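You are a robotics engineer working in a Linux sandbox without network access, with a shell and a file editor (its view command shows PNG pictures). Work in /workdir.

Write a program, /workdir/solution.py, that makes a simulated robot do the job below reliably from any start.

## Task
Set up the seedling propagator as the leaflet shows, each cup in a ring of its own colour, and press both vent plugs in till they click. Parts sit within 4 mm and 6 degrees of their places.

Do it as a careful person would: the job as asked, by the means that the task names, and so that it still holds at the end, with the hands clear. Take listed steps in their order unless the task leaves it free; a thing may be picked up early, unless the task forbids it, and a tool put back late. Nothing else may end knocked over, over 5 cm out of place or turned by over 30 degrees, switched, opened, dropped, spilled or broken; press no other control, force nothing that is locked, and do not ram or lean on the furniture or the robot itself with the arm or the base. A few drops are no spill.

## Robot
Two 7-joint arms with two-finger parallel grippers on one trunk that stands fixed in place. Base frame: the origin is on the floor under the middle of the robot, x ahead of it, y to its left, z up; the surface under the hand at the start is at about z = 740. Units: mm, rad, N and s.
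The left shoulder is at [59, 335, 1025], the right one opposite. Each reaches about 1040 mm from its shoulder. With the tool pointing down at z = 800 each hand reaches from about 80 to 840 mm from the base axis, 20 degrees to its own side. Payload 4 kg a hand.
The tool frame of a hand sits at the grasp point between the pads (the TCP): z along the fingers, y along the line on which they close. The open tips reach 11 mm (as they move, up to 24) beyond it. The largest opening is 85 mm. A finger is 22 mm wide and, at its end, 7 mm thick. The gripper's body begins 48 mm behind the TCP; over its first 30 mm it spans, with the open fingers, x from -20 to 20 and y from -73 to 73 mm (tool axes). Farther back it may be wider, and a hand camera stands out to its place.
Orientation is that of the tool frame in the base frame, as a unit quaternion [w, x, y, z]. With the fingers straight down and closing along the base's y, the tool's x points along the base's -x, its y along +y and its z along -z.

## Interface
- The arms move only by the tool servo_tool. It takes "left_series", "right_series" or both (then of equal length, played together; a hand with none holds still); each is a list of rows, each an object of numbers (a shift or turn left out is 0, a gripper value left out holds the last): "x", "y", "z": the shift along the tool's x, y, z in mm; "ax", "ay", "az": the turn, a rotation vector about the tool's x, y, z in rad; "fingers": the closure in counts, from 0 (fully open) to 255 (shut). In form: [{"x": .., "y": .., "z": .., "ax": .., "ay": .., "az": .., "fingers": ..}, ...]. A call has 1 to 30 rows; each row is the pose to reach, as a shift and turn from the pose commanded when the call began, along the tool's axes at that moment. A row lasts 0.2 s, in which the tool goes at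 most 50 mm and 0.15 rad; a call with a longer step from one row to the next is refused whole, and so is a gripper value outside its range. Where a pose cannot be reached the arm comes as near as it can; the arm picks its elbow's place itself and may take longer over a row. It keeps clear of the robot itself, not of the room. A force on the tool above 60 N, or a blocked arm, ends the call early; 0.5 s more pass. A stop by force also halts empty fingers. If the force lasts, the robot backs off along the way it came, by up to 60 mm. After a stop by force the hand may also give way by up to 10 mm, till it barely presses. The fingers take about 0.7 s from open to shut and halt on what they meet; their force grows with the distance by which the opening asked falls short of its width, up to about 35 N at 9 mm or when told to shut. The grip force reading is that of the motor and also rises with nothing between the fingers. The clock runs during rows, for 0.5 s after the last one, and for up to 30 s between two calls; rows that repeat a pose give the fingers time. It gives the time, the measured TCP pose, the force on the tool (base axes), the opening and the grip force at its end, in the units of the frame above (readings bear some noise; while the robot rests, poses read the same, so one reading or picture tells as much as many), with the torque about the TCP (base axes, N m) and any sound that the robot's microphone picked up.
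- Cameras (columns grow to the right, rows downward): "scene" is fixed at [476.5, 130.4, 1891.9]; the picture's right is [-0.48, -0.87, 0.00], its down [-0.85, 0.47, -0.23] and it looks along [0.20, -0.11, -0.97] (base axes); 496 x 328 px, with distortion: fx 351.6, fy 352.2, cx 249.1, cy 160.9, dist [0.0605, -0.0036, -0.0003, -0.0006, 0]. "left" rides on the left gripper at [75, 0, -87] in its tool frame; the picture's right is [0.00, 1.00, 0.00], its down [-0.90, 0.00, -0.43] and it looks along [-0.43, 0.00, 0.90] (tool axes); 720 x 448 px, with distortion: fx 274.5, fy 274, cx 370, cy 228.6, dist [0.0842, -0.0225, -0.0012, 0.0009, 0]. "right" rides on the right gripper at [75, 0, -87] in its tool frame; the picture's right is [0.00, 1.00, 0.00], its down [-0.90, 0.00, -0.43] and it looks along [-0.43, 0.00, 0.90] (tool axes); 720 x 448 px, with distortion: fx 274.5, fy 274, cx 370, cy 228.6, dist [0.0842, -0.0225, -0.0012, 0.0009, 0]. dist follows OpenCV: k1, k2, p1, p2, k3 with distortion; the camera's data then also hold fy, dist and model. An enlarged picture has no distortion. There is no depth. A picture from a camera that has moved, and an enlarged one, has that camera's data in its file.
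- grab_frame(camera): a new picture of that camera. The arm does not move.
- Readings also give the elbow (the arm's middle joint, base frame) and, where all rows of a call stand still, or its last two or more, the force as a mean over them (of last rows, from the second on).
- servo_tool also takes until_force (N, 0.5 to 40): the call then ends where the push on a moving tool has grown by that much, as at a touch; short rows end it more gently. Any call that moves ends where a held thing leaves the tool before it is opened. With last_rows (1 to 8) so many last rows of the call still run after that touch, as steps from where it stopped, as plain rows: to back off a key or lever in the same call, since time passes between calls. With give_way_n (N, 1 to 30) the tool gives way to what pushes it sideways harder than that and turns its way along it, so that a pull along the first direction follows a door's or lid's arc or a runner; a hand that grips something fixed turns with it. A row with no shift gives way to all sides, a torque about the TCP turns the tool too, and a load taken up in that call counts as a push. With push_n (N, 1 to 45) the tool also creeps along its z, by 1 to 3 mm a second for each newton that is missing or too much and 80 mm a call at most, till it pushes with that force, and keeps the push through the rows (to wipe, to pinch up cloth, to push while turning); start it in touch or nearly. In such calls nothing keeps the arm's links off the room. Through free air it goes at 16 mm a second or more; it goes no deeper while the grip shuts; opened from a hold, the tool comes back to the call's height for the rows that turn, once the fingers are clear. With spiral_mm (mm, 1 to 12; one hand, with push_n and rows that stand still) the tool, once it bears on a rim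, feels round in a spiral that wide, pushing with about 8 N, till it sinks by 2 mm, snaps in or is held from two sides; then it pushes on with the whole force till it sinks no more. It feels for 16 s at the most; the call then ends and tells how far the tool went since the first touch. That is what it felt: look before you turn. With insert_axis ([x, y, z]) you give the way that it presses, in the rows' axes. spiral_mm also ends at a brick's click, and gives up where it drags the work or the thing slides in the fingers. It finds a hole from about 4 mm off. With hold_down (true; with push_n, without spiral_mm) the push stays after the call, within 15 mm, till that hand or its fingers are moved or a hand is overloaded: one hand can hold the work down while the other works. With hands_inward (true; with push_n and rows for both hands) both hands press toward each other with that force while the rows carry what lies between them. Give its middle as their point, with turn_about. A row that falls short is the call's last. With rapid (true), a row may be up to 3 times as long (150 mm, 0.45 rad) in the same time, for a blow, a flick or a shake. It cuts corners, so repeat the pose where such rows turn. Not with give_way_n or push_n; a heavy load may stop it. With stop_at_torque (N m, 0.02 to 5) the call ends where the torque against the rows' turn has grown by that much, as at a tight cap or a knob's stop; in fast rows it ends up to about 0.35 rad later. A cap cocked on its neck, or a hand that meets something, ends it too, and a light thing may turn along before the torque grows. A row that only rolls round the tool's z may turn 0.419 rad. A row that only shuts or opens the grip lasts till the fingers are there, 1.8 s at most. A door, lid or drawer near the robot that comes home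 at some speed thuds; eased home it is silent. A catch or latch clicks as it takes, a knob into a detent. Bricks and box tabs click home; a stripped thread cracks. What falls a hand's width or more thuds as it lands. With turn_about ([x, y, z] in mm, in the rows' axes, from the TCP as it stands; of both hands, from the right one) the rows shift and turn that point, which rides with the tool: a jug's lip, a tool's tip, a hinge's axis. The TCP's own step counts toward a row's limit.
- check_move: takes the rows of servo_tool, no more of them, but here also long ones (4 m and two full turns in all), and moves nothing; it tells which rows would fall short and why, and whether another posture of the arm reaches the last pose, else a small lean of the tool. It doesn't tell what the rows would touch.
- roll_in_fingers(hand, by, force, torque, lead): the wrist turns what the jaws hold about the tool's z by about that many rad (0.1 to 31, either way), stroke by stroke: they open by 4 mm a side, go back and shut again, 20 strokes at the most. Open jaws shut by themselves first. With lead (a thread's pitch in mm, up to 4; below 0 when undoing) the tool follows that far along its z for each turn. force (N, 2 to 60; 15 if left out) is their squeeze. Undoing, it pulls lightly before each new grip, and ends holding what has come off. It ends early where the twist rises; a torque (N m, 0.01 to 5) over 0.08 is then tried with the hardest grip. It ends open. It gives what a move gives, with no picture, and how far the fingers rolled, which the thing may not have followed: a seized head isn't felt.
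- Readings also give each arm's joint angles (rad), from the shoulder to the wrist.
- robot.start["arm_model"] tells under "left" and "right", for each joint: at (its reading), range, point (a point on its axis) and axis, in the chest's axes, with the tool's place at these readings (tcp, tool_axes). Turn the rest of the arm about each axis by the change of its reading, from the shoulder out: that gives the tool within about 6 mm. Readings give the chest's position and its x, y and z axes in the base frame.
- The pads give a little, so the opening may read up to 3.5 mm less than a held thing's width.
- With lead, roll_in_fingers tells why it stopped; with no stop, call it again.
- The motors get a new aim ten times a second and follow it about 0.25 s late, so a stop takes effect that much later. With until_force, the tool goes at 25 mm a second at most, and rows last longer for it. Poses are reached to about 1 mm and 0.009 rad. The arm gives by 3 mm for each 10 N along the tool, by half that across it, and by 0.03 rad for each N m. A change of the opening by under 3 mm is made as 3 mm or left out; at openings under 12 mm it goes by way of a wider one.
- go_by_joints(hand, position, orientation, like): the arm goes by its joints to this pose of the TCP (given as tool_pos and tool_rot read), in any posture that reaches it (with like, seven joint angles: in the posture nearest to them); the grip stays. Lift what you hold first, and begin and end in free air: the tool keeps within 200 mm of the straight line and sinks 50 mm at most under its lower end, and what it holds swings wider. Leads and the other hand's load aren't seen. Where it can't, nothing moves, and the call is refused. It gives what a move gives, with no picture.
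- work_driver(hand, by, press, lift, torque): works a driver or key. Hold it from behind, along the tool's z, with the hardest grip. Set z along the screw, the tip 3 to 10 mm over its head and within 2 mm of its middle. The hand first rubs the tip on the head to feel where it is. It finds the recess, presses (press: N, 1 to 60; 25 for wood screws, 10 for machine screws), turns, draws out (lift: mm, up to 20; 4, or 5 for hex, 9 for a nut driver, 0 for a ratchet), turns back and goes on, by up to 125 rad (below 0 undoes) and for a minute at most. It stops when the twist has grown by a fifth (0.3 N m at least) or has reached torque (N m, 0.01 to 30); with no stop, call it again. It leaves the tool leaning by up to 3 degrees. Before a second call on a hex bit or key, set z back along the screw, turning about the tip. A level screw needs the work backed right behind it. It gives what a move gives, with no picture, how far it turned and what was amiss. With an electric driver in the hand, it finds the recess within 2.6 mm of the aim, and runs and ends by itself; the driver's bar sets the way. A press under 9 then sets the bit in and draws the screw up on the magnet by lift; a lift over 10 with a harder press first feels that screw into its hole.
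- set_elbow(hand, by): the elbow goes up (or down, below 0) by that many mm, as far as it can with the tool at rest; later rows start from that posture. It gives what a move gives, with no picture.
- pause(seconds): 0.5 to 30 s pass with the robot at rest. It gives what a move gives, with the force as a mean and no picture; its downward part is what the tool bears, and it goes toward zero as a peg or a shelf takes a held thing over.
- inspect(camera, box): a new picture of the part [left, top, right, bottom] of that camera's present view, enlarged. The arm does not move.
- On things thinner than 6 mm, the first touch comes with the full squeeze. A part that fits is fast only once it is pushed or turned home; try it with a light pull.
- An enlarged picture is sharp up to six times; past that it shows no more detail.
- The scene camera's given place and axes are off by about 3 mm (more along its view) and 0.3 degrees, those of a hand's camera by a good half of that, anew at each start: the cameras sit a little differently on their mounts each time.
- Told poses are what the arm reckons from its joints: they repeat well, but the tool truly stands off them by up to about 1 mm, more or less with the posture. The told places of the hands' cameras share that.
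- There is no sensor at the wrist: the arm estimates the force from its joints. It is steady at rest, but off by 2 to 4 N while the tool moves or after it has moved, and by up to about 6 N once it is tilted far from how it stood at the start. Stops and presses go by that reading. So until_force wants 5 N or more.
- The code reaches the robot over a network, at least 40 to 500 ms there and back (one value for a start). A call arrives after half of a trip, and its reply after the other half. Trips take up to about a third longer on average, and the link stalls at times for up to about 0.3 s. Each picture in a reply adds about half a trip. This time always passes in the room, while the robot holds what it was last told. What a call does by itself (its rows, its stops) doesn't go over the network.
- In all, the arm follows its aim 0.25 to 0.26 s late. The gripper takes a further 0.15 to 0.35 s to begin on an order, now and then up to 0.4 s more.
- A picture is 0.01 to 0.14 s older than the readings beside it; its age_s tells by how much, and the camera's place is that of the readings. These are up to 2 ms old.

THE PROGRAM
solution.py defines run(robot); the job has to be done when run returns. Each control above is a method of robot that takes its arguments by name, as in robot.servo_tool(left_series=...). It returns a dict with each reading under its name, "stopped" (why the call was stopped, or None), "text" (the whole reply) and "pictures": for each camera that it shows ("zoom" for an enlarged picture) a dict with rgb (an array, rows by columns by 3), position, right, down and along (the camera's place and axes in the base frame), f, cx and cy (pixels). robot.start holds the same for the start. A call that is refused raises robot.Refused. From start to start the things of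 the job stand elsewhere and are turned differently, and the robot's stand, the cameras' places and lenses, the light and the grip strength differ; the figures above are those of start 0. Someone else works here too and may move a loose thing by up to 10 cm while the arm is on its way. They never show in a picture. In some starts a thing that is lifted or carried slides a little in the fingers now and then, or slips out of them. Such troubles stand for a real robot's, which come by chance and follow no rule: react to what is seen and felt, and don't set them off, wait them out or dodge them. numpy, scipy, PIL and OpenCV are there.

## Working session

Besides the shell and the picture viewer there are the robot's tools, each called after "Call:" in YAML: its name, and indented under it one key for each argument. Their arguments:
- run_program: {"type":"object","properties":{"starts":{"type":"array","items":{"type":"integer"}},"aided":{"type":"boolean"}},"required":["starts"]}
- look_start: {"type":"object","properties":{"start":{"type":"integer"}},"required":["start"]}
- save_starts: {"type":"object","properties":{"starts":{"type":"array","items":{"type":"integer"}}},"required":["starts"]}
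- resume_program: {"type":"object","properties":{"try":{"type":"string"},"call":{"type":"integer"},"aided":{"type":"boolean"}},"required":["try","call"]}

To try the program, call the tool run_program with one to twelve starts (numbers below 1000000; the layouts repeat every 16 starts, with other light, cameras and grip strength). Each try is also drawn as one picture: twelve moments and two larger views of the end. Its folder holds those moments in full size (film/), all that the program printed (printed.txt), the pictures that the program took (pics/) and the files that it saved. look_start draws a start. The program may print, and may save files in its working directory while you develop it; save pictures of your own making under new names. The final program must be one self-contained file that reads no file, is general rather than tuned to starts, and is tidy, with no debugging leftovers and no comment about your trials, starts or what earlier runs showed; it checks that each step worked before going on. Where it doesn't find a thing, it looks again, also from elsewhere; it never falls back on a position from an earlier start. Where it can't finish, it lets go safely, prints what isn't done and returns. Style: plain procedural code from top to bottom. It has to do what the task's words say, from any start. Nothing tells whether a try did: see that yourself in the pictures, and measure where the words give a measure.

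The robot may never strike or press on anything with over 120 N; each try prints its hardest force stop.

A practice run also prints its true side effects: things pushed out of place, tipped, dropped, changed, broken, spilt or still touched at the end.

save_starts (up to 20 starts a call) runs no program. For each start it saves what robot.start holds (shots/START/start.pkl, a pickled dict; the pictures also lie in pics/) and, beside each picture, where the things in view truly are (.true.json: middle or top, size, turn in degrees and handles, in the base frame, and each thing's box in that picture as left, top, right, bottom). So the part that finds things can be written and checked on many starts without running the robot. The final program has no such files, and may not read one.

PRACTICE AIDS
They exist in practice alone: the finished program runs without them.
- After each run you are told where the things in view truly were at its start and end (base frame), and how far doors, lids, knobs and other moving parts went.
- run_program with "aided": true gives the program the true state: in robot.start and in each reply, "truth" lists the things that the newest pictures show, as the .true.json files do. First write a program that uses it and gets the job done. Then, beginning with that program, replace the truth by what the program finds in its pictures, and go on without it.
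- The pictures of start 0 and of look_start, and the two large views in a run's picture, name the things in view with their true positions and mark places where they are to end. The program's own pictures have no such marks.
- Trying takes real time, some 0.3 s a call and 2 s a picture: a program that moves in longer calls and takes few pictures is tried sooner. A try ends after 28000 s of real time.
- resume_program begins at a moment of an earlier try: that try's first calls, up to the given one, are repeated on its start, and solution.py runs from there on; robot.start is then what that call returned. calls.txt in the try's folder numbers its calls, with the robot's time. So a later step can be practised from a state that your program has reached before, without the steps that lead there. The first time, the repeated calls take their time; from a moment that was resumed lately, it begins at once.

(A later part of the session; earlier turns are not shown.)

Call:
run_program:
  starts: [1,2,3,6,7,13]
  aided: true

```text
start 1: the program crashed; ended at 11 s after 4 calls; force stops 0; side effects: none; picture: runs/010_start1/film.png
truly, at the start (base frame, mm): deck leg middle [621.0, 227.0, 762.0], turned -176.0 degrees; deck leg middle [640.0, 160.0, 762.0], turned -162.0 degrees; deck leg middle [622.0, 316.0, 762.0], turned -158.0 degrees; deck leg middle [546.0, 21.0, 762.0], turned 100.0 degrees; cup deck middle [879.0, -361.0, 756.0], turned 77.0 degrees; red seedling cup middle [688.0, -318.0, 782.0], turned -50.0 degrees; white seedling cup middle [586.0, -357.0, 782.0], turned -128.0 degrees; yellow seedling cup middle [568.0, -47.0, 782.0], turned 31.0 degrees; yellow seedling cup middle [581.0, -254.0, 782.0], turned 75.0 degrees;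 white seedling cup middle [559.0, -498.0, 782.0], turned 113.0 degrees; red seedling cup middle [678.0, -237.0, 782.0], turned 16.0 degrees; clear dome middle [798.0, 289.0, 805.0], turned -97.0 degrees; vent plug middle [598.0, 35.0, 749.0], turned 76.0 degrees; vent plug middle [589.0, -136.0, 749.0], turned 68.0 degrees; propagator base middle [773.0, -45.0, 755.0], turned -90.0 degrees
truly, at the end (base frame, mm): deck leg middle [621.0, 227.0, 762.0], turned -176.0 degrees; deck leg middle [640.0, 160.0, 762.0], turned -162.0 degrees; deck leg middle [622.0, 316.0, 762.0], turned -158.0 degrees; deck leg middle [546.0, 21.0, 762.0], turned 100.0 degrees; cup deck middle [879.0, -361.0, 756.0], turned 77.0 degrees; red seedling cup middle [688.0, -318.0, 782.0], turned -50.0 degrees; white seedling cup middle [586.0, -357.0, 782.0], turned -128.0 degrees; yellow seedling cup middle [568.0, -47.0, 782.0], turned 31.0 degrees; yellow seedling cup middle [581.0, -254.0, 782.0], turned 75.0 degrees; white seedling cup middle [559.0, -498.0, 782.0], turned 113.0 degrees; red seedling cup middle [678.0, -237.0, 782.0], turned 16.0 degrees; clear dome middle [798.0, 289.0, 805.0], turned -97.0 degrees; vent plug middle [598.0, 35.0, 749.0], turned 76.0 degrees; vent plug middle [589.0, -136.0, 749.0], turned 68.0 degrees
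Traceback (most recent call last):
  File "solution.py", line 638, in run
    go(hand, (p, -150.0 * SIDE[hand], 0.0), (p, 0.0, 0.0), (np.array([480.0, 370.0 * SIDE[hand], 1000.0]), 0.0, 25.0))
    ~~^^^^^^^^^^^^^^^^^^^^^^^^^^^^^^^^^^^^^^^^^^^^^^^^^^^^^^^^^^^^^^^^^^^^^^^^^^^^^^^^^^^^^^^^^^^^^^^^^^^^^^^^^^^^^^^^
  File "solution.py", line 234, in go
    return play(hand, poses + [poses[-1]] * hold, fingers, tag, **options)
  File "solution.py", line 199, in play
    r = S['reply'] = S['robot'].servo_tool(**{hand + '_series': rows}, **options)
                     ~~~~~~~~~~~~~~~~~~~~~^^^^^^^^^^^^^^^^^^^^^^^^^^^^^^^^^^^^^^^
Refused: row 1 steps farther than a row can; nothing moved

start 2: the program ran to its end; ended at 459 s after 291 calls; force stops 0; side effects: none; picture: runs/010_start2/film.png
truly, at the start (base frame, mm): deck leg middle [642.0, 162.0, 762.0], turned 152.0 degrees; deck leg middle [596.0, 456.0, 762.0], turned 114.0 degrees; deck leg middle [624.0, 279.0, 762.0], turned 155.0 degrees; deck leg middle [595.0, 112.0, 762.0], turned -45.0 degrees; cup deck middle [913.0, -286.0, 756.0], turned -113.0 degrees; red seedling cup middle [713.0, -363.0, 782.0], turned -168.0 degrees; white seedling cup middle [630.0, -413.0, 782.0], turned -12.0 degrees; yellow seedling cup middle [563.0, -160.0, 782.0], turned 131.0 degrees; yellow seedling cup middle [581.0, -272.0, 782.0], turned -172.0 degrees; white seedling cup middle [630.0, -41.0, 782.0], turned -164.0 degrees; red seedling cup middle [722.0, -203.0, 782.0], turned 122.0 degrees; clear dome middle [764.0, 322.0, 805.0], turned -91.0 degrees; vent plug middle [538.0, 236.0, 749.0], turned 80.0 degrees; vent plug middle [569.0, -21.0, 749.0], turned 16.0 degrees
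truly, at the end (base frame, mm): deck leg middle [710.0, -97.0, 766.0], turned 138.0 degrees; deck leg middle [711.0, 101.0, 766.0], turned 142.0 degrees; deck leg middle [837.0, -97.0, 766.0], turned -68.0 degrees; cup deck middle [774.0, 2.0, 794.0], turned -90.0 degrees; red seedling cup middle [730.0, -64.0, 791.0], turned -144.0 degrees; white seedling cup middle [815.0, 1.0, 791.0], turned 19.0 degrees; yellow seedling cup middle [815.0, -64.0, 791.0], turned 132.0 degrees; yellow seedling cup middle [731.0, 67.0, 791.0], turned -145.0 degrees; white seedling cup middle [731.0, 2.0, 791.0], turned -164.0 degrees; red seedling cup middle [816.0, 67.0, 791.0], turned 139.0 degrees; clear dome middle [773.0, 0.0, 823.0], turned -90.0 degrees; vent plug middle [773.0, 75.0, 875.0], turned 79.0 degrees; vent plug middle [773.0, -75.0, 874.0], turned 5.0 degrees

start 3: the program ran to its end; ended at 554 s after 288 calls; force stops 0; side effects: none; picture: runs/010_start3/film.png
truly, at the start (base frame, mm): deck leg middle [634.0, 153.0, 762.0], turned -123.0 degrees; deck leg middle [602.0, 363.0, 762.0], turned 19.0 degrees; deck leg middle [647.0, 340.0, 762.0], turned 30.0 degrees; deck leg middle [503.0, 172.0, 762.0], turned -98.0 degrees; cup deck middle [871.0, -390.0, 756.0], turned 46.0 degrees; red seedling cup middle [572.0, -3.0, 782.0], turned -105.0 degrees; white seedling cup middle [563.0, -257.0, 782.0], turned 75.0 degrees; yellow seedling cup middle [619.0, -374.0, 782.0], turned -63.0 degrees; yellow seedling cup middle [736.0, -201.0, 782.0], turned 159.0 degrees; white seedling cup middle [633.0, -82.0, 782.0], turned 90.0 degrees; red seedling cup middle [652.0, -193.0, 782.0], turned -27.0 degrees; clear dome middle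 [790.0, 328.0, 805.0], turned -87.0 degrees; vent plug middle [565.0, 122.0, 749.0], turned -17.0 degrees; vent plug middle [576.0, -125.0, 749.0], turned -119.0 degrees
truly, at the end (base frame, mm): deck leg middle [835.0, -94.0, 766.0], turned -146.0 degrees; deck leg middle [833.0, 104.0, 766.0], turned -11.0 degrees; deck leg middle [707.0, 102.0, 766.0], turned -10.0 degrees; deck leg middle [708.0, -96.0, 766.0], turned -102.0 degrees; cup deck middle [771.0, 4.0, 794.0], turned 91.0 degrees; red seedling cup middle [813.0, 71.0, 791.0], turned 127.0 degrees; white seedling cup middle [811.0, 4.0, 791.0], turned -145.0 degrees; yellow seedling cup middle [814.0, -63.0, 791.0], turned -133.0 degrees; yellow seedling cup middle [728.0, 70.0, 791.0], turned 52.0 degrees; white seedling cup middle [729.0, 2.0, 791.0], turned 8.0 degrees; red seedling cup middle [730.0, -63.0, 791.0], turned 33.0 degrees; clear dome middle [770.0, 4.0, 823.0], turned -90.0 degrees; vent plug middle [770.0, 79.0, 874.0], turned -13.0 degrees; vent plug middle [770.0, -71.0, 874.0], turned -123.0 degrees

start 6: the program ran to its end; ended at 504 s after 308 calls; force stops 0; side effects: none; picture: runs/010_start6/film.png
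truly, at the start (base frame, mm): deck leg middle [715.0, 264.0, 762.0], turned -85.0 degrees; deck leg middle [685.0, 101.0, 762.0], turned -65.0 degrees; deck leg middle [537.0, 213.0, 762.0], turned 68.0 degrees; cup deck middle [917.0, -500.0, 756.0], turned -85.0 degrees; red seedling cup middle [717.0, -332.0, 782.0], turned 148.0 degrees; white seedling cup middle [592.0, -333.0, 782.0], turned 178.0 degrees; yellow seedling cup middle [676.0, -635.0, 782.0], turned -151.0 degrees; yellow seedling cup middle [607.0, -431.0, 782.0], turned 65.0 degrees; white seedling cup middle [604.0, -118.0, 782.0], turned 15.0 degrees; red seedling cup middle [723.0, -440.0, 782.0], turned -106.0 degrees; clear dome middle [908.0, 230.0, 805.0], turned -178.0 degrees; vent plug middle [636.0, -51.0, 749.0], turned 117.0 degrees; vent plug middle [647.0, -213.0, 749.0], turned -108.0 degrees
truly, at the end (base frame, mm): deck leg middle [808.0, -57.0, 758.0], turned -65.0 degrees; deck leg middle [700.0, -264.0, 760.0], turned -48.0 degrees; deck leg middle [820.0, -255.0, 758.0], turned -72.0 degrees; deck leg middle [688.0, -71.0, 759.0], turned 146.0 degrees; cup deck middle [742.0, -167.0, 784.0], turned -85.0 degrees; red seedling cup middle [778.0, -99.0, 786.0], turned 172.0 degrees; white seedling cup middle [784.0, -165.0, 786.0], turned 167.0 degrees; yellow seedling cup middle [787.0, -229.0, 786.0], turned -132.0 degrees; yellow seedling cup middle [696.0, -105.0, 786.0], turned 84.0 degrees; white seedling cup middle [702.0, -171.0, 787.0], turned -10.0 degrees; red seedling cup middle [626.0, -279.0, 764.0], turned -120.0 degrees; clear dome middle [769.0, -154.0, 832.0], turned 95.0 degrees; vent plug middle [778.0, -228.0, 885.0], turned 119.0 degrees;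 vent plug middle [766.0, -78.0, 885.0], turned -122.0 degrees; propagator base middle [763.0, -153.0, 755.0], turned -86.0 degrees

start 7: the program did not end by itself; ended at 33906 s after 21719 calls; force stops 0; side effects: none; picture: runs/010_start7/film.png
truly, at the start (base frame, mm): deck leg middle [655.0, 290.0, 762.0], turned 28.0 degrees; deck leg middle [592.0, -39.0, 762.0], turned -129.0 degrees; deck leg middle [677.0, -2.0, 762.0], turned -81.0 degrees; deck leg middle [569.0, 153.0, 762.0], turned -140.0 degrees; cup deck middle [908.0, -483.0, 756.0], turned -163.0 degrees; red seedling cup middle [634.0, -153.0, 782.0], turned 150.0 degrees; white seedling cup middle [669.0, -251.0, 782.0], turned 43.0 degrees; yellow seedling cup middle [597.0, -476.0, 782.0], turned 117.0 degrees; yellow seedling cup middle [767.0, -292.0, 782.0], turned -1.0 degrees; white seedling cup middle [621.0, -353.0, 782.0], turned -61.0 degrees; red seedling cup middle [701.0, -388.0, 782.0], turned -132.0 degrees; clear dome middle [867.0, 274.0, 805.0], turned 15.0 degrees; vent plug middle [706.0, 74.0, 749.0], turned 66.0 degrees; vent plug middle [699.0, 122.0, 749.0], turned -1.0 degrees; propagator base middle [823.0, -95.0, 755.0], turned -90.0 degrees
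truly, at the end (base frame, mm): deck leg middle [889.0, 4.0, 766.0], turned 11.0 degrees; deck leg middle [889.0, -194.0, 766.0], turned -148.0 degrees; deck leg middle [763.0, -194.0, 766.0], turned -95.0 degrees; deck leg middle [762.0, 4.0, 766.0], turned -146.0 degrees; cup deck middle [826.0, -96.0, 794.0], turned 90.0 degrees; red seedling cup middle [634.0, -153.0, 782.0], turned 150.0 degrees; white seedling cup middle [593.0, -296.0, 782.0], turned 42.0 degrees; yellow seedling cup middle [868.0, -162.0, 791.0], turned 144.0 degrees; yellow seedling cup middle [767.0, -292.0, 782.0], turned -1.0 degrees; white seedling cup middle [621.0, -353.0, 782.0], turned -61.0 degrees; red seedling cup middle [701.0, -388.0, 782.0], turned -132.0 degrees; clear dome middle [867.0, 274.0, 805.0], turned 15.0 degrees; vent plug middle [706.0, 74.0, 749.0], turned 66.0 degrees; vent plug middle [699.0, 122.0, 749.0], turned -1.0 degrees; propagator base middle [825.0, -95.0, 755.0], turned -90.0 degrees; leaflet middle [1059.0, -96.0, 873.0], turned -97.0 degrees

start 13: the program ran to its end; ended at 641 s after 314 calls; force stops 0; side effects: none; picture: runs/010_start13/film.png
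truly, at the start (base frame, mm): deck leg middle [581.0, -5.0, 762.0], turned -151.0 degrees; deck leg middle [659.0, 292.0, 762.0], turned 83.0 degrees; deck leg middle [651.0, 478.0, 762.0], turned -79.0 degrees; deck leg middle [742.0, 295.0, 762.0], turned 111.0 degrees; cup deck middle [881.0, -226.0, 756.0], turned -85.0 degrees; red seedling cup middle [665.0, -116.0, 782.0], turned -83.0 degrees; white seedling cup middle [627.0, 98.0, 782.0], turned -27.0 degrees; yellow seedling cup middle [722.0, -439.0, 782.0], turned -180.0 degrees; yellow seedling cup middle [661.0, -206.0, 782.0], turned 21.0 degrees; white seedling cup middle [601.0, -299.0, 782.0], turned -27.0 degrees; red seedling cup middle [718.0, -304.0, 782.0], turned -144.0 degrees; clear dome middle [1026.0, 402.0, 805.0], turned -174.0 degrees; vent plug middle [587.0, -231.0, 749.0], turned 126.0 degrees; vent plug middle [594.0, 208.0, 749.0], turned 35.0 degrees
truly, at the end (base frame, mm): deck leg middle [887.0, -44.0, 766.0], turned -165.0 degrees; deck leg middle [762.0, -44.0, 766.0], turned 60.0 degrees; deck leg middle [887.0, 154.0, 766.0], turned -105.0 degrees; deck leg middle [762.0, 154.0, 766.0], turned 101.0 degrees; cup deck middle [825.0, 54.0, 794.0], turned -90.0 degrees; red seedling cup middle [867.0, 119.0, 791.0], turned -61.0 degrees; white seedling cup middle [867.0, 53.0, 791.0], turned -38.0 degrees; yellow seedling cup middle [867.0, -13.0, 791.0], turned -159.0 degrees; yellow seedling cup middle [783.0, 119.0, 791.0], turned 46.0 degrees; white seedling cup middle [783.0, 54.0, 791.0], turned -3.0 degrees; red seedling cup middle [783.0, -12.0, 791.0], turned -123.0 degrees; clear dome middle [827.0, 55.0, 830.0], turned -89.0 degrees; vent plug middle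 [822.0, 130.0, 879.0], turned 154.0 degrees; vent plug middle [824.0, -20.0, 881.0], turned 10.0 degrees
```

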